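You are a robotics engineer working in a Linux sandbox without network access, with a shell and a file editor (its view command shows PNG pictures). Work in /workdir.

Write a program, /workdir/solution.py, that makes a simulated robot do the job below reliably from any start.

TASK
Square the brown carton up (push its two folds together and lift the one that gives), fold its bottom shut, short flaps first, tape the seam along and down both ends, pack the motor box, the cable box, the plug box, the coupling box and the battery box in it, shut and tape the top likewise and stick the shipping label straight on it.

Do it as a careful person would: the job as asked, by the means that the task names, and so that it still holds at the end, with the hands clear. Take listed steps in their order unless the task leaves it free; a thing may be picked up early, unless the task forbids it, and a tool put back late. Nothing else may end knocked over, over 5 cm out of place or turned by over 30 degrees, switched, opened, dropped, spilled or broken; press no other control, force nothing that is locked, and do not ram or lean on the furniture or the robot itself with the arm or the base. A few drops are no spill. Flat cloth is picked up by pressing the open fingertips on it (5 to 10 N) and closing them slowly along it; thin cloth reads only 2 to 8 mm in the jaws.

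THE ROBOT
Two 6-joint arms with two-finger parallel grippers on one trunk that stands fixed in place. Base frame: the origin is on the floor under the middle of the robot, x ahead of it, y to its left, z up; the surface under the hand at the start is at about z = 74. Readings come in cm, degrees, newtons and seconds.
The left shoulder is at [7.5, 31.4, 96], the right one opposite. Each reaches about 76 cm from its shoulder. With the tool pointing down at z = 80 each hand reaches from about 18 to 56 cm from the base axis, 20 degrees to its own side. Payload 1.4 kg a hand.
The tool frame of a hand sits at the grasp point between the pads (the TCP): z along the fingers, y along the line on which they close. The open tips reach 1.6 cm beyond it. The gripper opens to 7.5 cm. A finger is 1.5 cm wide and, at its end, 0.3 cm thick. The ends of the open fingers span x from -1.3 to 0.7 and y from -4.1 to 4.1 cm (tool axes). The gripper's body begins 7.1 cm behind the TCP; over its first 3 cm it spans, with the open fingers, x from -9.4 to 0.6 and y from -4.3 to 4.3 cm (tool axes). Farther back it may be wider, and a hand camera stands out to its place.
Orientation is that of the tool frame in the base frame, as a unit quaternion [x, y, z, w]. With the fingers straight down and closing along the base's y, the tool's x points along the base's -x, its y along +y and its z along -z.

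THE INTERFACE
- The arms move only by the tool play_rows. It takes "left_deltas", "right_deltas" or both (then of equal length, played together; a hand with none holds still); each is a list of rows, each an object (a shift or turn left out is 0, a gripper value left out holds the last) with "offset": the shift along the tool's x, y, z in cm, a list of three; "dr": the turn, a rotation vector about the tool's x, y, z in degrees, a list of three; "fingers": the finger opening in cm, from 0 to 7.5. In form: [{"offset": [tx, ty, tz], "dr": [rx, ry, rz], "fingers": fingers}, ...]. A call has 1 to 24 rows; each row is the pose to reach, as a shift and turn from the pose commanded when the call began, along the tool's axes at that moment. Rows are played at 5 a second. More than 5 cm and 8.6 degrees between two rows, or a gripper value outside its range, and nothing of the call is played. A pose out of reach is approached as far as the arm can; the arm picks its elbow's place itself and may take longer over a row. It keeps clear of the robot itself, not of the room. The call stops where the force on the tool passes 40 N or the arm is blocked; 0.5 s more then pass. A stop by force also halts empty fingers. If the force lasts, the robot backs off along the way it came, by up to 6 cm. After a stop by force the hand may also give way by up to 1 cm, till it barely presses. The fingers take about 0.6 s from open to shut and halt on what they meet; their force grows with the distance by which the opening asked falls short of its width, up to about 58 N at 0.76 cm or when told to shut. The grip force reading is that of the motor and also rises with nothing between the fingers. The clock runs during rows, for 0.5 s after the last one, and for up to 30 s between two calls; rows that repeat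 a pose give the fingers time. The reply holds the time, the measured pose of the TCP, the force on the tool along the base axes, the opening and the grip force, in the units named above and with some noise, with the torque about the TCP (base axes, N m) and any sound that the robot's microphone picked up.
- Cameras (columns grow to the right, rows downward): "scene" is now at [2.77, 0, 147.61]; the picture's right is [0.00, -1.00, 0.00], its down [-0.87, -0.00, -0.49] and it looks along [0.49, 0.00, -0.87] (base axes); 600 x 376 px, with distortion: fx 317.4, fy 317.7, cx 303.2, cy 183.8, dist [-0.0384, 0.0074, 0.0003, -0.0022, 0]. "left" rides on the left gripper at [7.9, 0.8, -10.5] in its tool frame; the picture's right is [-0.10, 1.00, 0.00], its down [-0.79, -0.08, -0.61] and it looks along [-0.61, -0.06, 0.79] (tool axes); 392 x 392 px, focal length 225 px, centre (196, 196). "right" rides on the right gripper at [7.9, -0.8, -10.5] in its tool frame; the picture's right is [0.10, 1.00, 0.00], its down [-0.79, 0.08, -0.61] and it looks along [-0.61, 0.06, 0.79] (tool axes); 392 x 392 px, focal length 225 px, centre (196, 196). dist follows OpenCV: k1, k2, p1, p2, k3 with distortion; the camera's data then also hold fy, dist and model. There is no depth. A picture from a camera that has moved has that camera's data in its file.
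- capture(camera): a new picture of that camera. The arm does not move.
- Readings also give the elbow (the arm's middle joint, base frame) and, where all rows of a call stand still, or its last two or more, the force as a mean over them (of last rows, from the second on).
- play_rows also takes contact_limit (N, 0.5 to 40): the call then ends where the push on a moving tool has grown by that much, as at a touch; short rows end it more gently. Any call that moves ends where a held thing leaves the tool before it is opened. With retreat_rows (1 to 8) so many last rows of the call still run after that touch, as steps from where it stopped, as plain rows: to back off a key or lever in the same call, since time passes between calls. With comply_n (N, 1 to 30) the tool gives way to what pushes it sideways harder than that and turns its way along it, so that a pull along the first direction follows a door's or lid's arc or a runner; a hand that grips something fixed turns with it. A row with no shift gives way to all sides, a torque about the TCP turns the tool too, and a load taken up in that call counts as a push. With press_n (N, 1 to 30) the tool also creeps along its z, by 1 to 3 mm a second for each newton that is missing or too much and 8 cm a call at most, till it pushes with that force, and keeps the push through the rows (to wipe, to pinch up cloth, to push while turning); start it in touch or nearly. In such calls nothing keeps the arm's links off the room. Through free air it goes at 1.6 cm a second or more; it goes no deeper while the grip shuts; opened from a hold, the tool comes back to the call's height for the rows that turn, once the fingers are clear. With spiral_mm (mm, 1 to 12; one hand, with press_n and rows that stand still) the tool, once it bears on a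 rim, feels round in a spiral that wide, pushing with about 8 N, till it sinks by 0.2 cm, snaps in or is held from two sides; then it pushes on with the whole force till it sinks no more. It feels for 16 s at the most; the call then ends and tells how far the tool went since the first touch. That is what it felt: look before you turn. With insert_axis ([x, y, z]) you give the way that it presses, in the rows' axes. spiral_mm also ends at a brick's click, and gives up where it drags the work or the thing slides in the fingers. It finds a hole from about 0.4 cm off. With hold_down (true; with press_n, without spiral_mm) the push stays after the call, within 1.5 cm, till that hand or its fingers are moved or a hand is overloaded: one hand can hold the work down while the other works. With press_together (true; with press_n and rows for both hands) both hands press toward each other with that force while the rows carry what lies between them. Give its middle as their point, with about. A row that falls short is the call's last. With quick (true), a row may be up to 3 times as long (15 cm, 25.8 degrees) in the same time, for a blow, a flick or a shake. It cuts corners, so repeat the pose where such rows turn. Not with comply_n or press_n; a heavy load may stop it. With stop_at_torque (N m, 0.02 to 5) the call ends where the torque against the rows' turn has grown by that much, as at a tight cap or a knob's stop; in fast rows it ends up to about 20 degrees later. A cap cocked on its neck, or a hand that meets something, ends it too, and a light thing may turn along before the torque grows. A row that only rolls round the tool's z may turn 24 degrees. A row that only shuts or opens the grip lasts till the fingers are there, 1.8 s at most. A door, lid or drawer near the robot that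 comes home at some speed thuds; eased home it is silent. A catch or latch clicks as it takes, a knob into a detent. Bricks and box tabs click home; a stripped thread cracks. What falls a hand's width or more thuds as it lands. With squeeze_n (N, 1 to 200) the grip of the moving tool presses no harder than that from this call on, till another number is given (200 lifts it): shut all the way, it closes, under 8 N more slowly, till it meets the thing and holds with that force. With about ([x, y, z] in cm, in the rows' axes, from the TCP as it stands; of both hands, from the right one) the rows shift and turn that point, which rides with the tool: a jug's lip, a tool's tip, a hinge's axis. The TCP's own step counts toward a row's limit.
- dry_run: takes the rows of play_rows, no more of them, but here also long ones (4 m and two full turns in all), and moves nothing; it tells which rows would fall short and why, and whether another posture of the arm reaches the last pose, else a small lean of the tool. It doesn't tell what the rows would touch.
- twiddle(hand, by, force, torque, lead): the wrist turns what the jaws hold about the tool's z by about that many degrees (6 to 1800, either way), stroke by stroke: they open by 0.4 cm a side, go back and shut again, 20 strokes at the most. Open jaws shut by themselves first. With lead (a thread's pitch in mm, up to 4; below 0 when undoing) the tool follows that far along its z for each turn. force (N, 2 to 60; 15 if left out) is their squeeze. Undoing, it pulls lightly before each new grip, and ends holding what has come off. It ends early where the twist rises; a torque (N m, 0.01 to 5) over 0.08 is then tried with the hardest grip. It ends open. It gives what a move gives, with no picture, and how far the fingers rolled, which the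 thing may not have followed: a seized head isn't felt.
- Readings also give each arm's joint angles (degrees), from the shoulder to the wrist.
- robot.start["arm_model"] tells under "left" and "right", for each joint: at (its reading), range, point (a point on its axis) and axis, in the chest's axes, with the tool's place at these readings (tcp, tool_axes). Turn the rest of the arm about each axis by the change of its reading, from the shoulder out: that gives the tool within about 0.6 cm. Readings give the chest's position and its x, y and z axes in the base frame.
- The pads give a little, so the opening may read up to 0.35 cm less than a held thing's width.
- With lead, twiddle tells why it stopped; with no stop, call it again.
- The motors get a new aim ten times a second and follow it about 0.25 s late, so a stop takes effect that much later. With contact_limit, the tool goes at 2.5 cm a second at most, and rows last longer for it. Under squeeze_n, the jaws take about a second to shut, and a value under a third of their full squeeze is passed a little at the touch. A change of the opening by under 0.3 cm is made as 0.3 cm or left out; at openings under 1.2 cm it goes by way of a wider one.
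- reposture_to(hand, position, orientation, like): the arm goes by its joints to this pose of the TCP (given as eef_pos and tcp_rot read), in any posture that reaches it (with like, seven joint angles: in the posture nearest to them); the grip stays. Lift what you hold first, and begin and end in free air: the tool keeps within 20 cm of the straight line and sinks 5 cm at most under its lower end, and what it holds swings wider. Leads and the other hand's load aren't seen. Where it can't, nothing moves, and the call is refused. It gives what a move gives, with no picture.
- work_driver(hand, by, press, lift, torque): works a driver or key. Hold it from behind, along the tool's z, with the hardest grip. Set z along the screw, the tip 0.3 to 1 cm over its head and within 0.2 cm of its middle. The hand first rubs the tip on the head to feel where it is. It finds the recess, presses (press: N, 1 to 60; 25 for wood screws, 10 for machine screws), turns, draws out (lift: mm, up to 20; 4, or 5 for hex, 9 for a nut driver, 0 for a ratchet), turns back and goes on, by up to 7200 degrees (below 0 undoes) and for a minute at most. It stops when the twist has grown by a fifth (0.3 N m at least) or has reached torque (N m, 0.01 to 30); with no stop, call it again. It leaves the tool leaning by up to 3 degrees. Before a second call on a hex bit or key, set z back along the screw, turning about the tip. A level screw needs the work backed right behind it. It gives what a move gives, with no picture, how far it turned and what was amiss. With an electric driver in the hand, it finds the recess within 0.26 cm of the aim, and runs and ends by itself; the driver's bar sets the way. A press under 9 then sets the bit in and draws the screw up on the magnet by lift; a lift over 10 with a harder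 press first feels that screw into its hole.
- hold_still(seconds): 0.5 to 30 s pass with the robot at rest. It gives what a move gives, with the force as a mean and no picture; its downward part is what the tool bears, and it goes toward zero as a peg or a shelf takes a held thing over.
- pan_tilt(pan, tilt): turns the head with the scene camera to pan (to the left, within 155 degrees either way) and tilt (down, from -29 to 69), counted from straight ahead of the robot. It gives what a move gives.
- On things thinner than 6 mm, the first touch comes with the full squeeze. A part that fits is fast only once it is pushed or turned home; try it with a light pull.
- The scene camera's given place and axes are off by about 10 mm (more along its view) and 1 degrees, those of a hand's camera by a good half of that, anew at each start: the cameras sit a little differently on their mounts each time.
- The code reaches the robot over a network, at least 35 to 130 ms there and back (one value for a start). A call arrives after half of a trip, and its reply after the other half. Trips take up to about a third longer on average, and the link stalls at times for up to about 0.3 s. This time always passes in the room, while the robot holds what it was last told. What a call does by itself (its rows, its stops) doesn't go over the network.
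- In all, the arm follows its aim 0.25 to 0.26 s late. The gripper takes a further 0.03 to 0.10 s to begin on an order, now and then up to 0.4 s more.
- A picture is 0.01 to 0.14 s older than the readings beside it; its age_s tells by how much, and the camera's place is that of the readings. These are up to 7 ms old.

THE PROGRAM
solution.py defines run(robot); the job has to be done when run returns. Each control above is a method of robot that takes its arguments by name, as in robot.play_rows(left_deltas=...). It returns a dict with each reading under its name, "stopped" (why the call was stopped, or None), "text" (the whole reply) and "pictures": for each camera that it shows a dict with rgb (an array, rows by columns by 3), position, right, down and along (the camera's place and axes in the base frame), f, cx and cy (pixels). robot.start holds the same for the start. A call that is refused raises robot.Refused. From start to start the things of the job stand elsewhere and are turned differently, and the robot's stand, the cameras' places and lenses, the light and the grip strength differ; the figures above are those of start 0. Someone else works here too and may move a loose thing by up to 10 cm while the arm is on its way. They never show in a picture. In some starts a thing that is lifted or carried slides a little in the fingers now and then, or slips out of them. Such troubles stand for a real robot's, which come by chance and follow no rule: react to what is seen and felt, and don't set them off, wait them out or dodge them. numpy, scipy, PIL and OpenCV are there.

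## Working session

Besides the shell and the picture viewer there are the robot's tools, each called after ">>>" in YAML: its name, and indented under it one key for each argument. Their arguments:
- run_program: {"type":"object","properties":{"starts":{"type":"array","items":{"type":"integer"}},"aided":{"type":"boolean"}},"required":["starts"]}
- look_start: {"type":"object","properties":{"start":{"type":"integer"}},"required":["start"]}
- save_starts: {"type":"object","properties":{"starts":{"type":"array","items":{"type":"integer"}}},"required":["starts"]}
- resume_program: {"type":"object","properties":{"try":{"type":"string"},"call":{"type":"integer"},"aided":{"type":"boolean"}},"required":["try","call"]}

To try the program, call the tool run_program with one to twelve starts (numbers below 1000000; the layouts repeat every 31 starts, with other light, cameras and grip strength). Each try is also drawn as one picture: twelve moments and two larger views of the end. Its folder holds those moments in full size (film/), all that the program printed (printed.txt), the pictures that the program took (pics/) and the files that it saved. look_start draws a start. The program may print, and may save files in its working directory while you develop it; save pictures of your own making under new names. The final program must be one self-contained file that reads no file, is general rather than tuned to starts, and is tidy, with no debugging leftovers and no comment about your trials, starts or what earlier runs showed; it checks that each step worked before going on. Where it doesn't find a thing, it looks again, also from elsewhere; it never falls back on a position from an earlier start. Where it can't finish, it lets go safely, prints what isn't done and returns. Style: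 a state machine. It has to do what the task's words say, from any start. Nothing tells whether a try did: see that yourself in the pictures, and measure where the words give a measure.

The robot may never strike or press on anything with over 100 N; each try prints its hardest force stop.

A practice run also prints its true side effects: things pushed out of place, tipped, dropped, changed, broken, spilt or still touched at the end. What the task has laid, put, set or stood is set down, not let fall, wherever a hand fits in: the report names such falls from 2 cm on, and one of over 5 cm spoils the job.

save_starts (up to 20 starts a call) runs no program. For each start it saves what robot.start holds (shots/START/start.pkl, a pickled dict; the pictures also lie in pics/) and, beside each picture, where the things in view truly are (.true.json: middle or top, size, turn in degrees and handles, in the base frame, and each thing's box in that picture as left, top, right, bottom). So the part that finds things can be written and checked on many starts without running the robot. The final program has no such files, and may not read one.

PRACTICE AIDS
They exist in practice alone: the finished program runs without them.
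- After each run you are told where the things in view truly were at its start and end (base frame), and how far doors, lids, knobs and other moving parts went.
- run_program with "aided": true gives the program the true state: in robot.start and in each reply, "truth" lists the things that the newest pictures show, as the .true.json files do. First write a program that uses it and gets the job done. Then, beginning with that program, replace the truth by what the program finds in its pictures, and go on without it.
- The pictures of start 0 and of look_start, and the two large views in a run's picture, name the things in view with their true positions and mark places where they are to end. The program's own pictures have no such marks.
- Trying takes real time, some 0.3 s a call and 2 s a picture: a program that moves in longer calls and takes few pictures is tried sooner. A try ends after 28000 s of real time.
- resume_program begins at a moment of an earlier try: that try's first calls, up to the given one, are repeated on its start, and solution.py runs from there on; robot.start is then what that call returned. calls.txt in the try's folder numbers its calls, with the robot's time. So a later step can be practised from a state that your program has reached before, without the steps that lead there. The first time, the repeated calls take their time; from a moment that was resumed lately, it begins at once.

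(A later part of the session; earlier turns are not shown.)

```bash
cd /workdir; cat new/job.py
```

```text
def flap_path(C, flap, keys, angles, force, along=0):
    """Poses and pushes that fold a flap through these angles.

    keys give, for some angles, the fingertips' distance from the hinge and their heading, lean and roll."""
    out, distance, hinge = FLAPS[flap]
    poses, pushes = [], []
    for angle in angles:
        r, heading, lean, roll = (np.interp(angle, [key[0] for key in keys], column) for column in np.array(keys).T[1:])
        face = out * cos(angle) + Z * sin(angle)
        p = out * distance + Z * hinge + r * (Z * cos(angle) - out * sin(angle)) + 0.25 * face + along * X
        poses.append(C @ tip(p, aim(heading, lean, roll)))
        pushes.append(-C[:3, :3] @ face * force * np.clip(angle / 20 + 0.15, 0, 1))
    return poses, pushes


def box_grip(size, lean, offset, heading=0):
    """The tool's pose in a box's frame."""
    depth = min(0.7 + 0.02 * lean, size[2] - 2.1)
    return pose(turn(Z, heading) @ vec(offset, 0, size[2] / 2 - depth), aim(heading, lean))


def gun_grip(lean, along, depth, heading):
    """The tool's pose in the gun's frame, on the handle, with the fingers leaning toward the nose."""
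    R = turn(Y, -lean) @ aim(heading, 0)
    return pose(vec(along, HANDLE[1], 0) + R[:, 2] * depth, R)


class Job:
    """The state machine. A state is a method that does one step, checks it and gives the next state."""
    STATES = {"survey": "find the things", "stage_gun": "lay the tape gun ready", "clear": "make room for the carton",
              "square": "square the carton up", "turn_over": "stand the carton bottom up",
              "bottom_short": "fold the bottom's short flaps", "bottom_long": "fold the bottom's long flaps", "tape_bottom": "tape the bottom",
              "turn_upright": "turn the carton upright", "pack": "pack the boxes",
              "top_short": "fold the top's short flaps", "top_long": "fold the top's long flaps", "tape_top": "tape the top",
              "return_gun": "put the tape gun back", "label": "stick the label on"}
    TRIES = 5

    # Where the carton is worked on (x, y, yaw): across the robot's front, or so that the right arm can tape it.
    ACROSS, HOME = (42, 0, -90), (43, 0, -33)
    CARRYING_GRIP, TAPING_GRIP = gun_grip(0, -6.5, 0.6, 0), gun_grip(15, -5.3, 1.2, 180)

    # Corner angle, push, share of the shift, right tip below its fold, left tip up its wall, and the hands' leans.
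    SQUARING = [(9, 10, 0, 0, 0, 28, 0), (9, 22, 0, 0, 0, 28, 0), (20, 10, 0, 0, 0, 28, 0), (32, 6, 0, 0, 0, 28, 0), (45, 4, 0, 0.5, 0, 28, 0),
                (60, 3, 0, 1.5, 0, 28, 0), (75, 3, 0, 2.5, 0, 28, 0), (80, 2, 0, 2.5, 1.5, 30, 0), (90, 2, 1, 2.5, 2, 36, 0),
                (105, 3, 1, 3, 4, 52, 10), (120, 3, 1, 3, 5, 62, 20), (137, 6, 1, 3, 6, 68, 25), (120, 1, 1, 3, 5, 62, 20), (100, 0, 1, 3, 5, 62, 10)]

    # A box's place in the carton (x, y), its tilt toward the middle as it goes in, and the lean and offset of its grip.
    SLOTS = {"motor": (-3.6, 4.9, 17, 8, 4.1), "cable": (-4.7, -4.4, 15, 4, 3.6), "plug": (7.3, 5.1, 20, 33, -1.3),
             "coupling": (3.7, -3.5, 13, 20, 0), "battery": (8.4, -4.3, 20, 39, -0.7)}

    def __init__(self, robot):
        self.bench = Bench(robot)
        self.rig, self.eyes, self.room = self.bench.rig, self.bench.eyes, self.bench.room
        self.gun_home = self.gun_ready = None
        self.packed = []
        self.state, self.failures = "survey", collections.Counter()

    def run(self):
        while self.state != "done":
            self.step()
            if self.failures[self.state] >= self.TRIES:
                names = list(self.STATES)
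                print("Not done:", "; ".join(self.STATES[name] for name in names[names.index(self.state):]))
                return
        print("The carton is packed, taped and labelled.")

    def step(self):
        try:
            self.state = getattr(self, self.state)()
        except Trouble as trouble:
            print("Could not %s: %s." % (self.STATES[self.state], trouble))
            self.failures[self.state] += 1
            for _ in range(3):
                with contextlib.suppress(Trouble):
                    self.bench.let_go()
                    break

    # Making ready

    def survey(self):
        bench, room = self.bench, self.room
        room.things["unknown"] = [block(pose((60, 0, TABLE + 4)), (90, 130, 8)), block(pose((80, 0, TABLE + 16)), (28, 130, 32))]
        self.rig.park()
        bench.note_carton(self.eyes.calibrate(), "lying")
        room.things["board"] = self.eyes.surroundings(self.eyes.capture("scene"))
        bench.look("gun", "label", *BOXES)
        del room.things["unknown"]
        return "stage_gun"

    def site(self):
        """Balls that cover the room which the carton and the hands need until the carton stands."""
        F = flat(*self.bench.carton[:3])
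        balls = [[(*apply(F, (x, y, 2)), 2.5) for x in np.linspace(-13, 13, 8) for y in np.linspace(-29, 14, 13)], [(*self.HOME[:2], TABLE, 19)]]
        for h, poses in self.squaring()[0].items():
            centres, radii = self.room.balls(h, np.array([self.rig.solve(h, T) for T in poses]), 0)
            balls += [np.column_stack([row, radii + 0.7]) for row in centres]
        return np.vstack(balls)

    def elbow_room(self, name, T, site):
        """The gap from a thing at T to the site, and its least gap to another thing or the table's edge."""
        blocks = self.bench.blocks(name, T)
        points = corners(blocks[:1] if name == "gun" else blocks)[0]
        balls = GUN_BALLS if name == "gun" else box_balls(self.eyes.size[name])
        others = (distances(apply(T, balls[:, :3]), self.room.blocks(("table", "trunk", "carton", name))) - balls[:, 3:]).min()
        return (distances(site[:, :3], blocks).min(1) - site[:, 3]).min(), min(others, min(map(self.eyes.inside_table, points)) + 2)

    def stage_gun(self):
        """Turn the gun so that the right hand can take it as it must for taping."""
        bench = self.bench
        bench.look("gun", "carton")
        site = self.site()

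        def merit(G):
            free, apart = self.elbow_room("gun", G, site)
            if min(free, apart) < 0:
                return min(free, apart) - 200
            poses = [back(G @ grip, way) for grip in (self.CARRYING_GRIP, self.TAPING_GRIP) for way in (0, 7)]
            return min(self.rig.rate("right", poses, 5.5, ["gun"]), 24) + 3 * min(free, 2) + 3 * min(apart, 4)
        self.gun_ready = max((flat(x, y, yaw, GUN_HEIGHT) for x in range(28, 53, 3) for y in range(-55, -30, 3) for yaw in range(35, 80, 10)), key=merit)
        bench.pick("right", "gun", self.CARRYING_GRIP, 2.1, 200)
        if self.gun_home is None:
            self.gun_home = bench.hold[3]
        bench.put(self.gun_ready)
        bench.look("gun")
        if np.any(np.array(gap(bench.place["gun"], self.gun_ready)) > (3, 12)):
            raise Trouble("the gun does not lie as it was put")
        return "clear"

    def clear(self):
        """Move the boxes that lie where the carton is made, or that it would cut off from the left arm."""
        bench = self.bench
        bench.look("carton")
        site, base = self.site(), self.rig.arm["left"].base
        way = {name: np.linalg.norm((bench.place[name][:3, 3] - base)[:2]) for name in BOXES}
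        astray = [name for name in sorted(BOXES, key=way.get)
                  if way[name] > 55 or bench.place[name][1, 3] < 22 or self.elbow_room(name, bench.place[name], site)[0] < 0]
        if not astray:
            return "square"
        if any(self.restage(name, site) for name in astray) or any(self.draw_in(name) for name in astray if way[name] > 45):
            self.failures["clear"] += 0.2
            return "clear"
        raise Trouble("the %s box cannot be got at" % astray[0])

    def packing_grip(self, name, B):
        """How well a box at B can be taken as it must be for its slot when its turn comes, and its frame the better way round."""
        size, gone = self.eyes.size[name], list(BOXES)[:list(BOXES).index(name) + 1]
        grip = box_grip(size, *self.SLOTS[name][3:])
        frames = [B @ flat(0, 0, yaw, 0) for yaw in (0, 180)]
        rates = [self.rig.rate("left", [F @ grip, back(F @ grip, 7)], min(size[1] + 3.3, 7.5), gone) for F in frames]
        return max(rates), frames[int(np.argmax(rates))], grip

    def rate_grip(self, name, B, grip, width):
        T = B @ grip
        return self.rig.rate("left", [T, back(T, 7), up(back(T, 2), 3)], min(width + 3.3, 7.5), [name])

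    def grips(self, name):
        """The grips with which a box can be taken where it lies, each with its width, the best first."""
        size = self.eyes.size[name]
        grips = [(box_grip(size, lean, offset, 90 * k), size[1 - k % 2]) for k in range(4) if size[1 - k % 2] < 6.1
                 for lean in (-30, -15, 0, 15, 30, 40, 48) for offset in {0, -max(size[k % 2] / 2 - 2.5, 0)}]
        rated = [(self.rate_grip(name, self.bench.place[name], *grip), grip) for grip in grips]
        return [grip for rate, grip in sorted(rated, key=lambda r: 2 * np.linalg.norm(r[1][0][:2, 3]) - r[0]) if rate > 5]

    def restage(self, name, site):
        """Set a box down where it is out of the way and can be taken for packing. Tells whether there was a way to."""
        bench, base = self.bench, self.rig.arm["left"].base
        grips, spots = self.grips(name)[:6], []
        for r, angle, yaw in itertools.product(range(21, 55, 3), range(-8, 66, 6), range(-60, 91, 30)) if grips else ():
            S = box_pose((*(base + turn(Z, angle) @ (r * X))[:2], angle + yaw), self.eyes.size[name])
            free, apart = self.elbow_room(name, S, site)
            if free > 1.2 and apart > 1.5 and S[1, 3] > 24:
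                rate = self.packing_grip(name, S)[0]
                spots.append((min(rate, 20) / 3 + min(apart, 5) + 0.5 * min(free, 3) - abs(yaw) / 45 - gap(bench.place[name], S)[0] / 25, rate, S))
        for _, rate, S in sorted(spots, key=lambda spot: -spot[0]):
            for (grip, width), yaw in itertools.product(grips, (0, 180)) if rate > 8 else ():
                if self.rate_grip(name, S @ flat(0, 0, yaw, 0), grip, width) > 8:
                    bench.pick("left", name, grip, width, 35)
                    bench.regauge((3, 25))
                    bench.put(S @ flat(0, 0, yaw, 0))
                    return True
        return False

    def draw_in(self, name):
        """Hook a finger over the far edge of a box that is too far to grip, and pull. Tells whether there was a way to."""
        bench, rig = self.bench, self.rig
        B, size = bench.place[name], self.eyes.size[name]
        others = self.room.blocks(("table", "trunk", "carton", name))
        balls, carton = box_balls(size), self.room.things["carton"]

        def hook(B, heading, aside, lean, roll, pull):
            d = turn(Z, heading) @ X
            start, run = aside * np.cross(Z, d) @ B[:3, :2], d @ B[:3, :2]
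            edge = ((vec(*size[:2]) / 2 - start * np.sign(run)) / (np.abs(run) + 1e-6)).min()
            p = B[:3, 3] + aside * np.cross(Z, d) + d * (edge + 0.7) + Z * (size[2] / 2 - 0.7 * cos(lean) / sin(lean))
            return [tip(p - d * way + Z * height, aim(heading, lean, roll)) for way, height in ((1, 3), (0, 1), (0, 0), (pull, 0), (pull, 4))]
        plans, radial = [], bearing(B[:3, 3] - rig.arm["left"].base)
        for heading in radial + vec(0, -15, 15, -30, 30):
            swept = [apply(B, balls[:, :3]) - turn(Z, heading) @ X * way for way in range(1, 10)]
            pull = sum(1 for _ in itertools.takewhile(lambda p: distances(p, others).min() > 3 and distances(p, carton).min() > 0.3, swept))
            for aside, (lean, roll) in itertools.product((0, -1, 1, -1.8, 1.8), ((45, 0), (55, 90), (55, -90), (62, 90), (62, -90), (68, 90), (68, -90))):
                plan = (heading, aside, lean, roll, max(pull, 2))
                if pull and rig.rate("left", hook(B, *plan), 0, [name]) > 3:
                    plans.append((pull * cos(2 * (heading - radial)) - 2 * abs(aside) - lean / 5, plan))
        if not plans:
            return False
        plan = max(plans)[1]
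        rig.reach({"left": hook(B, *plan)[0]}, {"left": 0})
        if not bench.spot(self.eyes.capture("left"), name) or gap(B, bench.place[name])[0] > 2:
            raise Trouble("the %s box is no longer where it was" % name)
        path = hook(bench.place[name], *plan)
        rig.follow({"left": path[1:2]})
        rig.settle("left")
        rig.follow({"left": path[2:]}, step=1, push={"left": [-3 * Z, -3 * Z, NONE]})
        bench.note(name, pose(turn(Z, plan[0]) @ X * -plan[4]) @ B)
        bench.look(name)
        return True

    # Making the carton

    def squaring(self):
        """Poses and pushes for the hands that open the carton and bend it past square, and the carton's place after them."""
        x, y, yaw, corner = self.bench.carton
        F = flat(x, y, yaw)
        keys = [key for key in self.SQUARING if key[0] > corner + 5 or key[0] > 90]
        keys = [(corner if corner > 10 else 0, 4, 0, *keys[0][3:5], 28, 0)] + keys

        def plan(along, shift, pitch):
            poses, pushes = {h: [] for h in HANDS}, {h: [] for h in HANDS}
            for angle, force, share, depth, rise, *leans in keys:
                r = 17 - depth * (angle > 90)
                points = (vec(along, 12.3 - rise * cos(angle), 0.1 + rise * sin(angle)),
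                          vec(along, -11.8 - r * cos(angle) - 0.15 * depth, max(r * sin(angle) - depth * (angle <= 90) - 0.3, 0.1)))
                for h, p, lean in zip(HANDS, points, leans):
                    poses[h].append(F @ tip(p - share * shift * Y, turn(Y, -pitch) @ tool(vec(0, -SIDE[h] * sin(lean), -cos(lean)), -X)))
                    pushes[h].append(F[:3, :3] @ unit(points[1] - points[0]) * SIDE[h] * force - 2 * Z * (p[2] < 0.2))
            for h in HANDS:
                out = F[:3, 1] * SIDE[h]
                poses[h] = [pose(1.6 * out + z * Z) @ poses[h][0] for z in (5, 1.2, 0)] + poses[h] + [pose(7 * out + 2 * Z) @ poses[h][-1]]
                pushes[h] = [NONE, NONE, -1.5 * Z] + pushes[h] + [NONE]
            return poses, pushes
        options = []
        for along, shift in itertools.product((0, -3, 3), (0, 5, 10)):
            plans = [(*plan(along, shift, pitch), 0.3 * abs(pitch)) for pitch in (0, 10, -10, 20, -20, 30)]
            rated = {h: max(((self.rig.rate(h, poses[h], 0, ["carton", "gun", *BOXES]) - cost, poses[h], pushes[h]) for poses, pushes, cost in plans),
                            key=lambda r: r[0]) for h in HANDS}
            place = apply(F, -shift * Y)
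            options.append((min(r[0] for r in rated.values()) - abs(along) - 0.5 * abs(place[1]), rated, (*place[:2], yaw)))
        _, rated, place = max(options, key=lambda option: option[0])
        return {h: rated[h][1] for h in HANDS}, {h: rated[h][2] for h in HANDS}, place

    def square(self):
        """Push the folds together, lift the right one, and bend the walls past square so that they stay."""
< truncated lines 255-281 >
...ons[-1]
        keys = ([(first[0] + 3 * Z, *first[1:], 3, 0), (*first, 1.5, 0), (*first, 0, 0)] + [(*station, 0, 1) for station in stations]
                + [(*last, 0.3, 0), (*last, 4, 0)])
        squeeze = 10 if self.packed else 6

        def way(h, angle):
            poses, pushes = [], []
            for p, heading, spin, clear, share in keys:
                a = turn(Z, heading) @ X
                R = turn(a, angle + spin) @ tool(np.cross(a, Z) * cos(38) - SIDE[h] * a * sin(38), -Z)
                poses.append(tip(p + SIDE[h] * a * (half + clear), R))
                pushes.append(-SIDE[h] * a * squeeze * share)
            return self.rig.rate(h, poses, 0, ["carton", *self.packed]), poses, pushes
        ways = {h: max((way(h, angle) for angle in range(0, 120, 5)), key=lambda w: w[0]) for h in HANDS}
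        return min(w[0] for w in ways.values()), ways

    def clamp(self, ways):
        rig = self.rig
        self.bench.approach({h: ways[h][1][0] for h in HANDS}, dict.fromkeys(HANDS, 0))
        rig.follow({h: ways[h][1][1:2] for h in HANDS})
        rig.settle(*HANDS)
        for part, step in ((slice(2, -3), 1), (slice(-3, -1), 0.7), (slice(-1, None), 1.5)):
            rig.follow({h: ways[h][1][part] for h in HANDS}, step=step, deg=4, push={h: ways[h][2][part] for h in HANDS})

    def swing(self, half, start, stop, top, spin):
        """Lift the carton off its middle, so that its weight swings it over. start and stop give the point held and the left finger's bearing."""
        def station(t, spin=0):
            return vec(*(start[0] * (1 - t) + stop[0] * t)[:2], top), start[1] * (1 - t) + stop[1] * t, spin
        self.clamp(self.clamping(half, [(*start, 0), station(0.3), station(0.65), station(1), station(1, spin), (*stop, spin)])[1])

    def move_carton(self, place):
        """Bring the standing carton to its place, and give its frame."""
        bench = self.bench
        for _ in range(4):
            C, D = bench.look("carton"), standing(place, bench.stance)
            if np.all(np.array(gap(C, D)) < (1.5, 5)):
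                return C
            frames = [C] + [up(blend(C, D, t), 0.4) for t in np.linspace(0, 1, 5)] + [D]
            plans = [self.clamping(half, [(apply(F, 2 * Z), bearing(F[:3, 0]) + side, 0) for F in frames]) for half, side in ((8.9, 90), (12.3, 180))]
            self.clamp(max(plans, key=lambda plan: plan[0])[1])
            bench.note_carton((*place, *bench.carton[3:]))
        raise Trouble("the carton does not come to its place")

    def turn_over(self):
        bench = self.bench
        C = bench.look("carton")
        self.swing(12.3, (apply(C, -3.2 * Z), bearing(C[:3, 0])), (vec(*self.ACROSS[:2], MIDDLE["bottom up"] + 3.3), 90), TABLE + 21.5, 18)
        bench.note_carton((*self.ACROSS, 90, *OPEN), "bottom up")
        bench.look("carton")
        return "bottom_short"

    def fold(self, C, work, angles, force):
        """Lead flaps through these angles; work gives each hand's flap, its keys and the place along it."""
        paths = {h: flap_path(C, flap, keys, angles, force, along) for h, (flap, keys, along) in work.items()}
        self.rig.follow({h: path[0] for h, path in paths.items()}, step=1.1 if force else 2, push={h: path[1] for h, path in paths.items()})

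    def before_flaps(self, C, work):
        """Bring the fingers to the outside of standing flaps."""
        goals = {h: pose(3 * C[:3, :3] @ FLAPS[flap][0]) @ flap_path(C, flap, keys, [-3], 0, along)[0][0] for h, (flap, keys, along) in work.items()}
        self.bench.approach(goals, dict.fromkeys(work, 0))

    def check_folded(self, work, most=2.5):
        for h, (flap, _, _) in work.items():
            if np.linalg.norm(self.rig.lag(h)) > most:
                raise Trouble("the %s flap does not give" % flap)

    def crease(self, C, work, angle, force, rest):
        """Fold two flaps that face each other to this angle, hold them so that the creases set, and let them come back to rest."""
        self.before_flaps(C, work)
        self.fold(C, work, np.linspace(-3, angle, 12), force)
        self.check_folded(work)
        self.rig.wait(4)
        self.leave_flaps(C, work, angle, rest)

    def leave_flaps(self, C, work, angle, rest):
        self.fold(C, work, np.linspace(angle, rest - 25, 5), 0)
        self.rig.follow({h: [up(back(self.rig.aimed(h), 3), 1.5)] for h in work})
        self.bench.note_flaps(**{flap: rest for flap, _, _ in work.values()})

    def bottom_short(self):
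        C = self.move_carton(self.ACROSS)
        work = {h: (flap, [(0, 5.5, heading, 58, 0), (90, 5.5, heading, 35, 0), (150, 5.5, heading, 15, 0)], 0)
                for h, flap, heading in (("left", "near", 0), ("right", "far", 180))}
        self.crease(C, work, 154, 3, 92)
        return "bottom_long"

    def bottom_long(self):
        C = self.move_carton(self.HOME)
        work = {h: (h, [(0, 7, heading, 60, 0), (90, 7, heading, 42, 0)], 0) for h, heading in (("left", -50), ("right", 90))}
        self.crease(C, work, 92, 5, 54)
        return "tape_bottom"

    def tape(self):
        """Run the gun up the far end, along the seam and down the near end, while the left hand holds the flaps and the carton."""
        bench, rig = self.bench, self.rig
        bench.look("carton", "gun")
        bench.pick("right", "gun", self.TAPING_GRIP, 2.1, 200)
        top = up(bench.frame(), LID)

        def gun_at(x, z, pitch):
            R = np.column_stack([vec(-cos(pitch), 0, -sin(pitch)), vec(sin(pitch), 0, -cos(pitch)), -Y])
            return top @ pose(vec(x, 0, z) - R @ ROLLER, R) @ bench.hold[2]

        def roll(*keys):
            rig.follow({"right": [gun_at(*key[:3]) for key in keys]}, step=1, deg=3,
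                       push={"right": [top[:3, :3] @ vec(key[3], 0, key[4]) for key in keys]})

        def lay(part, *keys):
            rig.heard.clear()
            roll(*keys)
            if not any("rip" in sound for sound in rig.heard):
                raise Trouble("no tape came off along the " + part)

        def left_at(x, y, z, heading, lean):
            return top @ tip((x, y, z), aim(heading, lean))
        bench.approach({"right": gun_at(17, -4, 92), "left": left_at(-7, 0, 8, 0, 35)}, {"left": 7.5})
        bench.regauge((1.5, 10))
        rig.follow({"left": [left_at(-7, 0, z, 0, 35) for z in (4, 0.1, 0)]}, step=1, push={"left": [NONE, -8 * Z, -14 * Z]})
        if rig.lag("left")[2] > 1.5:
            raise Trouble("the flaps do not lie flat")
        bench.note_flaps(**dict(zip(FLAPS, SHUT)))
        roll((15, -4.9, 92, 0, 0))
        rig.settle("right")
        lay("far end", (13.6, -4.9, 92, 0, 0), (13.5, -4.9, 92, -6, 0), (13.5, -1.5, 92, -6, 2), (13.5, 0.5, 92, -5, 2))
        lay("seam", (13, 1.7, 94, -3, 2), (11.5, 1.7, 96, -1, 0), (11.5, 1.15, 96, -2, -7), (8, 1.15, 100, -2, -8), (3, 1.15, 100, -2, -8))
        rig.follow({"left": [left_at(-7, y, z, 0, 35) for y, z in ((0, 0), (0, 5), (14, 7))]}, step=2, fingers={"left": 7.5})
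        lay("seam", (-4, 1.15, 120, -1, -8), (-11, 1.15, 148, 0, -7))
        rig.travel({"left": left_at(3, 8, 4, -57, 55)}, {"left": 0})
        rig.follow({"left": [left_at(1, 1, z, -57, 55) for z in (1.5, 0.2, 0)]}, step=1, push={"left": [NONE, NONE, -14 * Z]})
        roll((-12.3, 1.15, 150, 0, -5), (-13.3, 0.6, 150, 1, -3))
        lay("near end", (-13.5, -1.5, 150, 2, -1), (-13.5, -1.8, 150, 7, 0), (-13.5, -5.3, 150, 8, -1))
        roll((-13.5, -5.3, 150, 0, 0), (-17, -5.3, 143, 0, 0), (-23, -4, 120, 0, 0))
        rig.follow({"left": [left_at(1, 1, 0, -57, 55), left_at(3, 8, 5, -57, 55)]})
        rig.park("left")
        bench.put(self.gun_ready)
        bench.look("carton")
        if min(bench.carton[4::2]) < 80:
            raise Trouble("the tape does not hold the flaps")

    def tape_bottom(self):
        self.tape()
        return "turn_upright"

    def turn_upright(self):
        bench = self.bench
        C = bench.look("carton")
        D = standing(self.HOME, "upright")
        self.swing(8.9, (apply(C, (-2.5, 0, -4.2)), bearing(C[:3, 1])), (apply(D, (2.5, 0, 4.45)), bearing(D[:3, 1])), TABLE + 19, 40)
        bench.note_carton((*self.HOME, 90, *OPEN), "upright")
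        bench.look("carton")
        return "pack"

    # Packing and closing

    def way_in(self, slot, grip, opening):
        """Poses of the hand, from over the carton down to a slot, that keep it and the box clear of walls and flaps."""
        arm, C = self.rig.arm["left"], self.bench.frame()
        gaps = self.rig.gauge("left", opening)
        moves = list(itertools.product((-1.5, 0, 1.5), (-1.5, 0, 1.5), (-8, -4, 0, 4), (-5, 0, 5)))
        path = [up(slot @ grip, 2.5), up(slot @ grip, 5)]
        for _ in range(6):
            T = path[-1]
            poses = [pose(T[:3, 3] + C[:3, :3] @ vec(x, y, 2.8), turn(C[:3, 1], pitch) @ turn(C[:3, 0], side) @ T[:3, :3]) for x, y, pitch, side in moves]
            Q, margins = zip(*(arm.ik(T) for T in poses))
            merit = np.minimum(np.minimum(gaps(np.array(Q)).min((1, 2)), np.array(margins) / 6), 2.5) - np.abs(moves) @ (0.03, 0.03, 0.01, 0.01)
            path.append(poses[int(np.argmax(merit))])
        return path[::-1]

    def pack(self):
        """Put the next box in."""
        bench, rig = self.bench, self.rig
        name = next(name for name in BOXES if name not in self.packed)
        self.move_carton(self.HOME)
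        if name not in bench.seen:
            bench.look(name)
        rate, bench.place[name], grip = self.packing_grip(name, bench.place[name])
        if rate < 6:
            site = np.array([(*self.HOME[:2], TABLE, 21)])
            if not self.restage(name, site) and not self.draw_in(name):
                raise Trouble("the %s box cannot be got at" % name)
            self.failures["pack"] += 0.2
            return "pack"
        size, (x, y, tilt, _, _) = self.eyes.size[name], self.SLOTS[name]
        edge = vec(0, -np.sign(y) * size[1] / 2, -size[2] / 2)
        slot = pose((x, y + edge[1], FLOOR), turn(X, tilt * np.sign(y))) @ pose(-edge)
        bench.pick("left", name, grip, size[1], 35)
        C = bench.frame()
        bench.approach({"left": self.way_in(C @ slot, grip, size[1])[0]}, {})
        path = self.way_in(C @ slot, bench.regauge((1.2, 9)), size[1])
        try:
            rig.follow({"left": path[:-1]})
            rig.settle("left")
            bench.lower(C @ slot)
            self.packed.append(name)
            self.room.things[name] = [block(C @ pose((x, y, FLOOR + size[2] / 2)), size)]
        finally:
            rig.follow({"left": [T for T in path[::-1] if T[2, 3] > rig.now["left"][2, 3]] or path[:1]}, step=2)
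        return "pack" if len(self.packed) < len(BOXES) else "top_short"

    def top_short(self):
        C = self.move_carton(self.HOME)
        work = {"left": ("near", [(0, 6.5, 0, 60, 0), (80, 6, 0, 45, 0), (118, 6, 0, 35, 0)], 0),
                "right": ("far", [(0, 7, 105, 40, 90), (60, 6, 105, 20, 90), (118, 6, 105, 10, 90)], 0)}
        self.crease(C, work, 116, 3.5, 69)
        return "top_long"

    def top_long(self):
        """The left hand holds both short flaps down, with its fingertips and its camera's housing, till the right flap lies over them."""
        bench, rig = self.bench, self.rig
        C = bench.look("carton")
        right, left = ({h: (h, [(0, 7.5, heading, 65, 0), (90, 7, heading, 45, 0)], along)} for h, heading, along in (("right", 90, 5), ("left", -50, -1)))

        def brace(z, y=3.6):
            return C @ tip((7.8, y, z), aim(0, 49, 5))
        bench.approach({"left": brace(12.7)}, {"left": 0})
        rig.carry("left", point=vec(3, 0, -3))
        rig.follow({"left": [brace(8.7)]}, step=1)
        rig.settle("left")
        rig.follow({"left": [brace(4.7), brace(2.5), brace(2.5)]}, step=1, push={"left": [-3 * Z, -9 * Z, -13 * Z]})
        self.before_flaps(C, right)
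        self.fold(C, right, (-3, 8, 20, 35, 48, 60), 7.5)
        self.check_folded(right)
        rig.follow({"left": [brace(3.7), brace(8.7), brace(14.7, 6.6)]})
        rig.carry("left")
        self.fold(C, right, (70, 80, 90), 7)
        rig.press({"right": -14 * Z})
        bench.note_flaps(right=90, far=90, near=90)
        self.before_flaps(C, left)
        self.fold(C, left, (-3, 8, 20, 35, 50, 65, 80, 91), 7.5)
        self.check_folded(left)
        rig.press(dict.fromkeys(HANDS, -10 * Z))
        rig.wait(3)
        self.leave_flaps(C, {**left, **right}, 91, 52)
        return "tape_top"

    def tape_top(self):
        self.tape()
        return "return_gun"

    def return_gun(self):
        bench = self.bench
        bench.look("gun")
        bench.pick("right", "gun", self.CARRYING_GRIP, 2.1, 200)
        bench.regauge((3, 25))
        bench.put(self.gun_home)
        bench.look("gun")
        if np.any(np.array(gap(bench.place["gun"], self.gun_home)) > (2.5, 15)):
            raise Trouble("the gun does not lie where it was found")
        return "label"

    def label(self):
        """Draw the label off its feeder by its free end, lay it beside the seam and rub it down."""
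        bench, rig = self.bench, self.rig
        top = up(bench.look("carton", "label"), LID)

        def grip(heading):
            return tip((-3.9, 0, -0.6), aim(heading, 68, -90))

        def laying(heading):
            return [top @ tip((x, -4.5, z), aim(heading - 2, 72, -90)) for x, z in ((-3, 9), (-3, 4.5), (-3.6, 2.5), (-3.9, 0.8), (-6, 1), (-9, 1.5), (-9, 4))]

        def taking(heading):
            return [bench.place["label"] @ pose((-way, 0, 0.8 * rise)) @ grip(heading) for way, rise in ((5, 1), (0, 0), (2, 2), (8, 8))]

        def rubbing(x, y, z):
            return top @ tip((x, y - 4.5, z), aim(-60, 42))
        heading = max(range(-25, 30, 5), key=lambda h: rig.rate("right", taking(h) + laying(h), 0, ["label", "carton"]) - 0.3 * abs(h))
        bench.pick("right", "label", grip(heading), 0, 200, vec(-5, 0, 0.8))
        rig.follow({"right": taking(heading)[2:]}, step=1)
        rig.carry("right", [(0, 0, z, 4) for z in (4, 8)])
        path = laying(heading)
        bench.approach({"right": path[0]}, {})
        rig.follow({"right": path[1:4]}, step=0.7)
        rig.carry("right")
        rig.travel({"left": rubbing(4.5, 0, 4)}, {"left": 0})
        rig.follow({"left": [rubbing(4.5, 0, 0.5), rubbing(4.5, 0, 0), rubbing(0.5, 0, 0)]}, step=1, push={"left": [NONE, -6 * Z, -6 * Z]})
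        rig.grip("right", 1.2)
        rig.follow({"right": path[4:]}, step=0.8)
        rig.follow({"left": [rubbing(0.5, 0, 0), rubbing(0.5, 0, 3)]})
        rig.park("right")
        for y in (0, -2.6, 2.6):
            for end in (-5, 5):
                rig.follow({"left": [rubbing(0, y, 1.5), rubbing(0, y, 0), rubbing(end, y, 0), rubbing(end, y, 1.5)]}, push={"left": [NONE, -5 * Z, -5 * Z, NONE]})
        bench.look("carton")
        return "done"


def run(robot):
    Job(robot).run()
```

```bash
cd /workdir; sed -n 250,285p new/job.py; cat new/bench.py
```

```text
        _, rated, place = max(options, key=lambda option: option[0])
        return {h: rated[h][1] for h in HANDS}, {h: rated[h][2] for h in HANDS}, place

    def square(self):
        """Push the folds together, lift the right one, and bend the walls past square so that they stay."""
        bench, rig = self.bench, self.rig
        bench.look("carton")
        poses, pushes, place = self.squaring()

        def go(part):
            rig.follow({h: poses[h][part] for h in HANDS}, step=1.2, deg=4, push={h: pushes[h][part] for h in HANDS})
        bench.approach({h: poses[h][0] for h in HANDS}, dict.fromkeys(HANDS, 0))
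        go(slice(1, 2))
        rig.settle(*HANDS)
        go(slice(2, -3))
        rig.wait(3)
        go(slice(-3, None))
        bench.note_carton((*place, 87))
        rig.park()
        for corner in (87, 45, 5):
            bench.note_carton((*place, corner))
            if bench.spot(self.eyes.capture("scene"), "carton"):
                break
        if not 78 < bench.carton[3] < 102:
            raise Trouble("its corners stand at %.0f degrees" % bench.carton[3])
        return "turn_over"

    def clamping(self, half, stations):
        """Poses and pushes that lead the carton between the backs of two fingers, and how well the arms can take them.

        A station gives the point midway between the fingers, the bearing of the left one from there, and their spin about that line."""
        first, last = stations[0], stations[-1]
        keys = ([(first[0] + 3 * Z, *first[1:], 3, 0), (*first, 1.5, 0), (*first, 0, 0)] + [(*station, 0, 1) for station in stations]
                + [(*last, 0.3, 0), (*last, 4, 0)])
        squeeze = 10 if self.packed else 6



class Bench:
    """Keeps track of the things on the table, picks them up and sets them down."""
    LOOKOUTS = {"left": ((35, 35), (55, 35), (60, 12), (30, 12)), "right": ((38, -38), (62, -35), (50, -12))}

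    def __init__(self, robot):
        self.rig = Rig(robot)
        self.eyes = Eyes(self.rig)
        self.room = self.rig.room
        self.place, self.seen = {}, []
        self.hold = None
        self.stance, self.carton = "lying", None

    def blocks(self, name, T):
        return [block(T, self.eyes.size[name])] if name in BOXES else gun_blocks(T) if name == "gun" else feeder_blocks(T)

    def note(self, name, T):
        self.place[name] = T
        self.room.things[name] = self.blocks(name, T)

    def shape(self, values):
        return lying_blocks(values) if self.stance == "lying" else standing_blocks(values, self.stance)

    def note_carton(self, values, stance=None):
        self.stance, self.carton = stance or self.stance, vec(*values)
        self.room.things["carton"] = self.shape(self.carton)

    def note_flaps(self, **angles):
        self.note_carton([*self.carton[:4]] + [angles.get(flap, now) for flap, now in zip(FLAPS, self.carton[4:])])

    def frame(self):
        return lying(*self.carton) if self.stance == "lying" else standing(self.carton, self.stance)

    def spot(self, pic, name, anywhere=True):
        """Look for a thing in the picture, first where it was, and note it if it is there."""
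        if name == "carton":
            spread = (3, 3, 8, 20) if self.stance == "lying" else (3, 3, 8, 2) + (8,) * 4
            values = self.eyes.carton(pic, self.shape, self.carton, spread, anywhere)
            if values is not None:
                self.note_carton(values)
            return values is not None
        T = self.eyes.thing(pic, name, self.place[name]) if name in self.place else None
        if T is None and anywhere:
            T = self.eyes.thing(pic, name, taken=self.room.blocks(("table", "trunk", "unknown", name)))
        if T is not None:
            self.note(name, T)
        return T is not None

    def look(self, *names):
        """Look over the table with the arms aside. What the head misses of the things named, a hand looks for."""
        self.rig.park()
        pic = self.eyes.capture("scene")
        self.seen = [name for name in dict.fromkeys(("carton", *names, *self.place)) if self.spot(pic, name)]
        for name in (name for name in names if name not in self.seen):
            hand = "right" if name in ("gun", "label") else "left"
            last = self.frame() if name == "carton" else self.place.get(name)
            targets = ([] if last is None else [last[:2, 3]]) + list(self.LOOKOUTS[hand])
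            views = (pic for p in targets for pic in self.eyes.views(hand, vec(*p, TABLE + 3), 2))
            if not any(self.spot(pic, name) for pic in views):
                raise Trouble("the %s is not to be seen" % name)
        return self.frame()

    def approach(self, goals, fingers):
        """Bring the hands near the carton, and see that it is still where it was."""
        before = self.carton
        self.rig.reach(goals, fingers)
        if not self.spot(self.eyes.capture("scene"), "carton", False) or gap(flat(*before[:3]), flat(*self.carton[:3]))[0] > 1:
            raise Trouble("the carton is no longer where it was")
        self.note_carton(before)

    def pick(self, hand, name, grip, width, squeeze, way=None):
        """Grip a thing after a close look. grip is the tool's pose in the thing's frame, way the shift from which it comes in."""
        rig = self.rig
        way = -7 * grip[:3, 2] if way is None else way
        before, opening = self.place[name], min(width + 3.3, 7.5) if width else 5.5
        rig.reach({hand: before @ pose(way) @ grip}, {hand: opening})
        if not self.spot(self.eyes.capture(hand), name) or np.any(np.array(gap(before, self.place[name])) > (2, 15)):
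            raise Trouble("the %s is no longer where it was" % name)
        T = self.place[name]
        rig.follow({hand: [T @ pose(0.55 * way) @ grip]})
        rig.settle(hand)
        rig.follow({hand: [T @ grip]}, step=1)
        rig.grip(hand, 0, 6, squeeze_n=squeeze)
        if abs(rig.opening[hand] + 0.1 - width) > 0.55:
            rig.grip(hand, opening)
            rig.follow({hand: [T @ pose(way) @ grip]})
            raise Trouble("the fingers have missed the %s" % name)
        if width:
            del self.room.things[name]
            self.carry(hand, name, grip, self.place.pop(name))
            rig.follow({hand: [up(T @ grip, 0.8), up(T @ pose(0.3 * way) @ grip, 3)]}, step=1)

    def carry(self, hand, name, grip, source):
        self.hold = (hand, name, grip, source)
        balls, point = (GUN_BALLS, ROLLER) if name == "gun" else (box_balls(self.eyes.size[name]), NONE)
        weight, centre = (4.5, 2.5 * X) if name == "gun" else (np.prod(self.eyes.size[name]) / 150, NONE)
        B = inv(grip)
        self.rig.carry(hand, np.column_stack([apply(B, balls[:, :3]), balls[:, 3]]), weight, apply(B, centre), apply(B, point))

    def regauge(self, most):
        """See how the thing sits in the fingers now, and give that grip. It may have moved by most (cm, degrees)."""
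        hand, name, grip, source = self.hold
        seen = self.eyes.held(hand, name, grip)
        if seen is not None:
            self.carry(hand, name, seen, source)
            if np.any(np.array(gap(grip, seen)) > most):
                raise Trouble("the %s has slid in the fingers" % name)
        return self.hold[2]

    def lower(self, T):
        """Set the held thing down at T, from just above, and open the fingers a little."""
        rig = self.rig
        hand, name, grip, _ = self.hold
        rig.follow({hand: [up(T @ grip, 1.2)]}, step=1)
        rig.settle(hand)
        rig.follow({hand: [T @ grip]}, step=0.4)
        rig.carry(hand)
        rig.press({hand: -Z})
        self.hold = None
        rig.grip(hand, min(rig.opening[hand] + 0.9, 7.5))

    def put(self, T):
        """Set the held thing down on the table."""
        rig = self.rig
        hand, name, grip, _ = self.hold
        rig.travel({hand: up(T @ pose(-2 * grip[:3, 2]) @ grip, 3)})
        self.lower(T)
        self.note(name, T)
        rig.grip(hand, min(rig.opening[hand] + 1.5, 7.5), 2)
        rig.follow({hand: [back(T @ grip, 6)]})

    def let_go(self):
        """After trouble: set down what is held, back off and put the arms aside."""
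        rig = self.rig
        if self.hold:
            hand, name, grip, source = self.hold
            if rig.opening[hand] < 1:
                self.hold = None
                rig.carry(hand)
                self.note(name, source)
        for h in HANDS:
            if not (self.hold and self.hold[0] == h):
                rig.carry(h)
                rig.grip(h, max(rig.opening[h], 1.5), 2)
            rig.back_off(h)
        if self.hold:
            self.put(self.hold[3])
        rig.park()
```

```bash
cd /workdir; cat new/kin.py new/room.py
```

```text
"""Makes up a carton, packs five boxes in it, tapes it shut and labels it.

Lengths are in cm, angles in degrees and forces in N; poses are 4 x 4 matrices in the base frame.
Job is the state machine. It moves the arms through Rig and finds things through Eyes."""
import collections
import contextlib
import itertools
import math

import cv2
import numpy as np
from scipy.spatial.transform import Rotation as Rot

X, Y, Z = np.eye(3)
NONE = np.zeros(3)
HANDS = ("left", "right")
OTHER = {"left": "right", "right": "left"}
SIDE = {"left": 1, "right": -1}
TABLE = 74.0
TIP = np.array([-0.3, 0, 1.6])


class Trouble(Exception):
    """A step did not come out as it should."""


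def sin(deg):
    return math.sin(math.radians(deg))


def cos(deg):
    return math.cos(math.radians(deg))


def vec(*a):
    return np.array(a, float)


def unit(v):
    v = np.asarray(v, float)
    return v / (np.linalg.norm(v) + 1e-12)


def turn(axis, deg):
    """Rotation matrix about an axis."""
    return cv2.Rodrigues(unit(axis) * math.radians(deg))[0]


def rotvec(R):
    """Rotation vector of a matrix, in degrees."""
    return Rot.from_matrix(R).as_rotvec(degrees=True)


def pose(p, R=np.eye(3)):
    T = np.eye(4)
    T[:3, :3], T[:3, 3] = R, p
    return T


def flat(x, y, yaw, z=TABLE):
    return pose((x, y, z), turn(Z, yaw))


def nudge(x):
    """A shift and a rotation vector as a pose."""
    return pose(x[:3], cv2.Rodrigues(np.radians(x[3:6]))[0])


def up(T, height):
    return pose(height * Z) @ T


def back(T, way):
    """The tool's pose drawn back along its fingers."""
    return T @ pose(-way * Z)


def bearing(v):
    return math.degrees(math.atan2(v[1], v[0]))


def wrap(deg, period=360):
    return (deg + period / 2) % period - period / 2


def inv(T):
    return pose(-T[:3, :3].T @ T[:3, 3], T[:3, :3].T)


def apply(T, p):
    return np.asarray(p, float) @ T[:3, :3].T + T[:3, 3]


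def tool(along, cam):
    """Tool axes with the fingers along `along` and the camera's side toward `cam`."""
    z = unit(along)
    x = unit(np.asarray(cam, float) - z * np.dot(cam, z))
    return np.column_stack([x, np.cross(z, x), z])


def aim(heading, lean, roll=0):
    """Tool axes with the fingers leaning from straight down toward a heading; unrolled, the camera trails."""
    return turn(Z, heading) @ tool(vec(sin(lean), 0, -cos(lean)), vec(-cos(lean), 0, -sin(lean))) @ turn(Z, roll)


def tip(p, R):
    """The tool's pose with its fingertips at p."""
    return pose(np.asarray(p, float) - R @ TIP, R)


def blend(A, B, t):
    w = rotvec(A[:3, :3].T @ B[:3, :3])
    return pose(A[:3, 3] * (1 - t) + B[:3, 3] * t, A[:3, :3] @ turn(w, np.linalg.norm(w) * t))


def gap(A, B):
    """Distance (cm) and angle (degrees) between two poses."""
    return np.linalg.norm(A[:3, 3] - B[:3, 3]), np.linalg.norm(rotvec(A[:3, :3].T @ B[:3, :3]))


class Arm:
    """Closed-form kinematics of one arm, measured from the robot's own arm model.

    Angles: base yaw, shoulder, elbow, wrist pitch, wrist yaw, wrist roll."""
    USED = [0, 1, 3, 4, 5, 6]

    def __init__(self, model, chest):
        at, point, axis = (np.array(model[k], float)[self.USED] for k in ("at", "point", "axis"))
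        self.lo, self.hi = np.array(model["range"], float)[self.USED].T
        self.sign = np.sign(axis[0, 2])
        self.base = vec(*point[0, :2], point[1, 2]) + chest
        self.offset = np.linalg.norm((point[1] - point[0])[:2])
        self.upper = np.linalg.norm(point[2] - point[1])
        self.fore = np.linalg.norm(point[3] - point[2])
        self.bend = math.degrees(math.acos((point[2] - point[1]) @ (point[3] - point[2]) / self.upper / self.fore)) - at[2]
        link = np.cross(axis[3], axis[4]) * self.sign
        self.neck = abs((point[4] - point[3]) @ link)
        wrist = point[4] - axis[4] * ((point[4] - point[3]) @ axis[4])
        self.wrist = np.array(model["tool_axes"], float) @ (wrist - model["tcp"])

    def joints(self, q):
        """Places of the shoulder, the elbow, the wrist's pitch joint and its centre."""
        yaw = math.radians(self.sign * q[0])
        out = vec(math.cos(yaw), math.sin(yaw), 0)
        points = [self.base + out * self.offset]
        for length, deg in ((self.upper, q[1]), (self.fore, q[1] + q[2] + self.bend), (self.neck, q[1] + q[2] + q[3])):
            points.append(points[-1] + length * (math.sin(math.radians(deg)) * out + math.cos(math.radians(deg)) * Z))
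        return np.array(points)

    def fk(self, q):
        R = (turn(Z, self.sign * q[0]) @ turn(Y, q[1] + q[2] + q[3])
             @ turn(X, self.sign * (q[4] - 90)) @ turn(Z, self.sign * q[5]))
        return pose(self.joints(q)[3] - R @ self.wrist, R)

    def frames(self, Q):
        """For many sets of angles at once: the places of the joints and of the wrist's motor, the TCP and the tool's axes."""
        yaw = np.radians(self.sign * Q[:, 0])
        out = np.column_stack([np.cos(yaw), np.sin(yaw), 0 * yaw])
        pitch = np.radians(np.cumsum(Q[:, 1:4], 1) + (0, self.bend, 0))[..., None]
        links = (np.sin(pitch) * out[:, None] + np.cos(pitch) * Z) * vec(self.upper, self.fore, self.neck)[:, None]
        points = self.base + np.cumsum(np.concatenate([out[:, None] * self.offset, links], 1), 1)
        motor = points[:, 3] + 6.8 * (np.sin(pitch[:, 2]) * Z - np.cos(pitch[:, 2]) * out)
        R = (Rot.from_euler("ZYX", np.column_stack([yaw, pitch[:, 2, 0], np.radians(self.sign * (Q[:, 4] - 90))]))
             * Rot.from_rotvec(np.radians(self.sign * Q[:, 5:]) * Z)).as_matrix()
        return np.concatenate([points, motor[:, None]], 1), points[:, 3] - R @ self.wrist, R

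    def torques(self, q, point, force):
        """Joint torques (N m) with which the arm puts this force on a point that rides with the tool."""
        shoulder, elbow, pitch, centre = self.joints(q)
        R = turn(Z, self.sign * q[0])
        axes = [self.sign * Z] + [R[:, 1]] * 3 + [self.sign * R @ turn(Y, q[1] + q[2] + q[3])[:, 0], self.sign * self.fk(q)[:3, 2]]
        arms = point - np.array([self.base, shoulder, elbow, pitch, centre, centre])
        return (np.cross(arms, force) * axes).sum(1) / 100

    def ik(self, T):
        """Joint angles for the pose T and their least distance to a limit (degrees; below 0 out of reach)."""
        R = T[:3, :3]
        w = T[:3, 3] + R @ self.wrist - self.base
        yaw = math.atan2(w[1], w[0])
        c, s = math.cos(yaw), math.sin(yaw)
        M = np.array([[c, s, 0], [-s, c, 0], [0, 0, 1]]) @ R
        pitch = math.atan2(M[0, 2], M[2, 2])
        if pitch < -0.5:
            pitch += 2 * math.pi
        swing = -math.asin(max(-1.0, min(1.0, M[1, 2])))
        roll = math.atan2(M[1, 0], M[1, 1])
        r = math.hypot(w[0], w[1]) - self.offset - self.neck * math.sin(pitch)
        h = w[2] - self.neck * math.cos(pitch)
        fold = (r * r + h * h - self.upper ** 2 - self.fore ** 2) / (2 * self.upper * self.fore)
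        elbow = math.acos(max(-1.0, min(1.0, fold)))
        shoulder = math.atan2(r, h) - math.atan2(self.fore * math.sin(elbow), self.upper + self.fore * math.cos(elbow))
        q = np.degrees([self.sign * yaw, shoulder, elbow, pitch - shoulder - elbow, self.sign * swing, self.sign * roll])
        q += (0, 0, -self.bend, self.bend, 90, 0)
        stretch = math.degrees(elbow) - 5 if fold <= 1 else -5 - 200 * (fold - 1)
        return q, min((q - self.lo).min(), (self.hi - q).min(), stretch)


def block(T, size):
    """A box in space, as the pose of its middle and half its size."""
    return T, np.asarray(size, float) / 2


def distances(points, blocks):
    """The distance from each point to each block, below 0 inside."""
    T = np.array([T for T, _ in blocks])
    axes, middles = T[:, :3, :3].transpose(2, 1, 0), np.einsum("bi,bij->jb", T[:, :3, 3], T[:, :3, :3])
    p = np.reshape(points, (-1, 3))
    x, y, z = (np.abs(p @ axes[i] - middles[i]) - np.array([half[i] for _, half in blocks]) for i in range(3))
    outside = np.sqrt(np.maximum(x, 0) ** 2 + np.maximum(y, 0) ** 2 + np.maximum(z, 0) ** 2)
    return (outside + np.minimum(np.maximum(np.maximum(x, y), z), 0)).reshape(*np.shape(points)[:-1], -1)


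def hand_balls(opening):
    """Balls (x, y, z, radius; tool axes) that cover the fingers, the gripper's body and the camera."""
    w = opening / 2
    fingers = [(-0.3, w + 0.1, 1.1, 0.55), (-0.6, w + 0.3, -0.2, 0.9), (-1.5, w + 0.4, -2.2, 1.4), (-3.0, w + 0.2, -4.9, 2.2),
               (-1.7, 2.0, -9.1, 2.7), (-7.1, 2.0, -9.1, 2.7)]
    return np.array([(x, s * y, z, r) for x, y, z, r in fingers for s in (1, -1)]
                    + [(-4.4, 0, -12.5, 3.3), (-4.4, 0, -16.6, 3.8), (3.2, 0, -12.3, 1.8), (8.1, 0, -11.2, 2.7)])


class Room:
    """What the arms must keep clear of, as blocks, and ways around it."""
    LINKS = [(0, 0.45, 4.5), (0, 0.7, 4.5), (0, 0.95, 5.5), (1, 0.2, 6.0), (1, 0.45, 5.0), (1, 0.7, 4.5), (1, 1.0, 4.5), (2, 0.5, 3.5),
             (3, 0.5, 3.3), (3, 1.0, 3.7)]
    WEIGHT = vec(1, 1, 0.8, 0.45, 0.4, 0.25)
    MARGIN = 4.0

    def __init__(self, arms):
        self.arm = arms
        self.things = {"table": [block(pose((60, 0, TABLE - 10)), (200, 240, 20))],
                       "trunk": [block(pose((4, 0, 82)), (26, 86, 14)), block(pose((-5, 0, 120)), (10, 10, 70))]}
        self.held = {h: np.zeros((0, 4)) for h in HANDS}
        self.random = np.random.default_rng(0)

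    def balls(self, hand, Q, opening):
        points, tcp, R = self.arm[hand].frames(np.atleast_2d(Q))
        own = np.vstack([hand_balls(opening), self.held[hand]])
        links = np.stack([points[:, i] * (1 - t) + points[:, i + 1] * t for i, t, _ in self.LINKS], 1)
        return (np.concatenate([tcp[:, None] + np.einsum("nij,sj->nsi", R, own[:, :3]), links], 1),
                np.concatenate([own[:, 3], [r for _, _, r in self.LINKS]]))

    def blocks(self, skip=()):
        return [b for name, parts in self.things.items() if name not in skip for b in parts]

    def gauge(self, hand, opening, other=None, skip=()):
        """A function that gives, for many sets of angles, the gap from each ball to each thing.

        other holds the balls of the other arm."""
        blocks = self.blocks(skip)

        def gaps(Q):
            centres, radii = self.balls(hand, Q, opening)
            d = distances(centres, blocks)
            if other is not None:
                apart = np.linalg.norm(centres[:, :, None] - other[0][:, None], axis=-1) - other[1]
                d = np.concatenate([d, apart.min(-1, keepdims=True)], -1)
            return d - radii[:, None]
        return gaps

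    def line(self, a, b, step=2.0):
        return np.linspace(a, b, 2 + int(np.abs((b - a) * self.WEIGHT).sum() / step))

    def way(self, hand, begin, end, gaps):
        """Corners of a clear way between two sets of angles; only near its ends may it be as close as they are."""
        arm = self.arm[hand]
        ends = np.array([begin, end])
        near = gaps(ends)
        for margin in (self.MARGIN, 2.5, 1.2):
            def clear(a, b):
                Q = self.line(a, b)
                far = np.abs((Q[:, None] - ends) * self.WEIGHT).sum(-1)[..., None, None]
                return (gaps(Q) >= np.minimum((near - 0.4 + 0.05 * far).min(1), margin)).all()
            path = [begin, end] if clear(begin, end) else self.search(arm, begin, end, clear)
            if path:
                return self.shorten(path, clear)
        raise Trouble("no clear way for the %s arm" % hand)

    def search(self, arm, begin, end, clear):
        """Grow a tree of clear steps from either end till they meet."""
        trees = [[[begin]], [[end]]]
        low, high = np.maximum(arm.lo + 6, (-90, -50, 20, -90, 20, -120)), np.minimum(arm.hi - 6, (90, 70, 160, 90, 160, 120))

        def nearest(tree, q):
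            return tree[int(np.argmin(np.abs((np.array([p[-1] for p in tree]) - q) * self.WEIGHT).sum(1)))]
        for i in range(1500):
            own, other = trees[i % 2], trees[1 - i % 2]
            if i % 4 < 2:
                aim = self.random.uniform(low, high)
            else:
                aim = np.clip(own[self.random.integers(len(own))][-1] + self.random.normal(0, 8, 6) / self.WEIGHT, arm.lo + 3, arm.hi - 3)
            branch = nearest(own, aim)
            q = branch[-1] + (aim - branch[-1]) * min(1, 35 / np.abs((aim - branch[-1]) * self.WEIGHT).sum())
            if clear(branch[-1], q):
                own.append(branch + [q])
                rest = nearest(other, q)
                if clear(q, rest[-1]):
                    path = own[-1] + rest[::-1]
                    return path[::-1] if i % 2 else path
        return None

    def shorten(self, path, clear):
        for _ in range(60 if len(path) > 2 else 0):
            s, t = np.sort(self.random.uniform(-0.3, len(path) - 0.7, 2).clip(0, len(path) - 1 - 1e-9))
            a, b = (path[int(u)] + (path[int(u) + 1] - path[int(u)]) * (u % 1) for u in (s, t))
            if int(s) != int(t) and clear(a, b):
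                path = path[:int(s) + 1] + [a, b] + path[int(t) + 1:]
        return path
```

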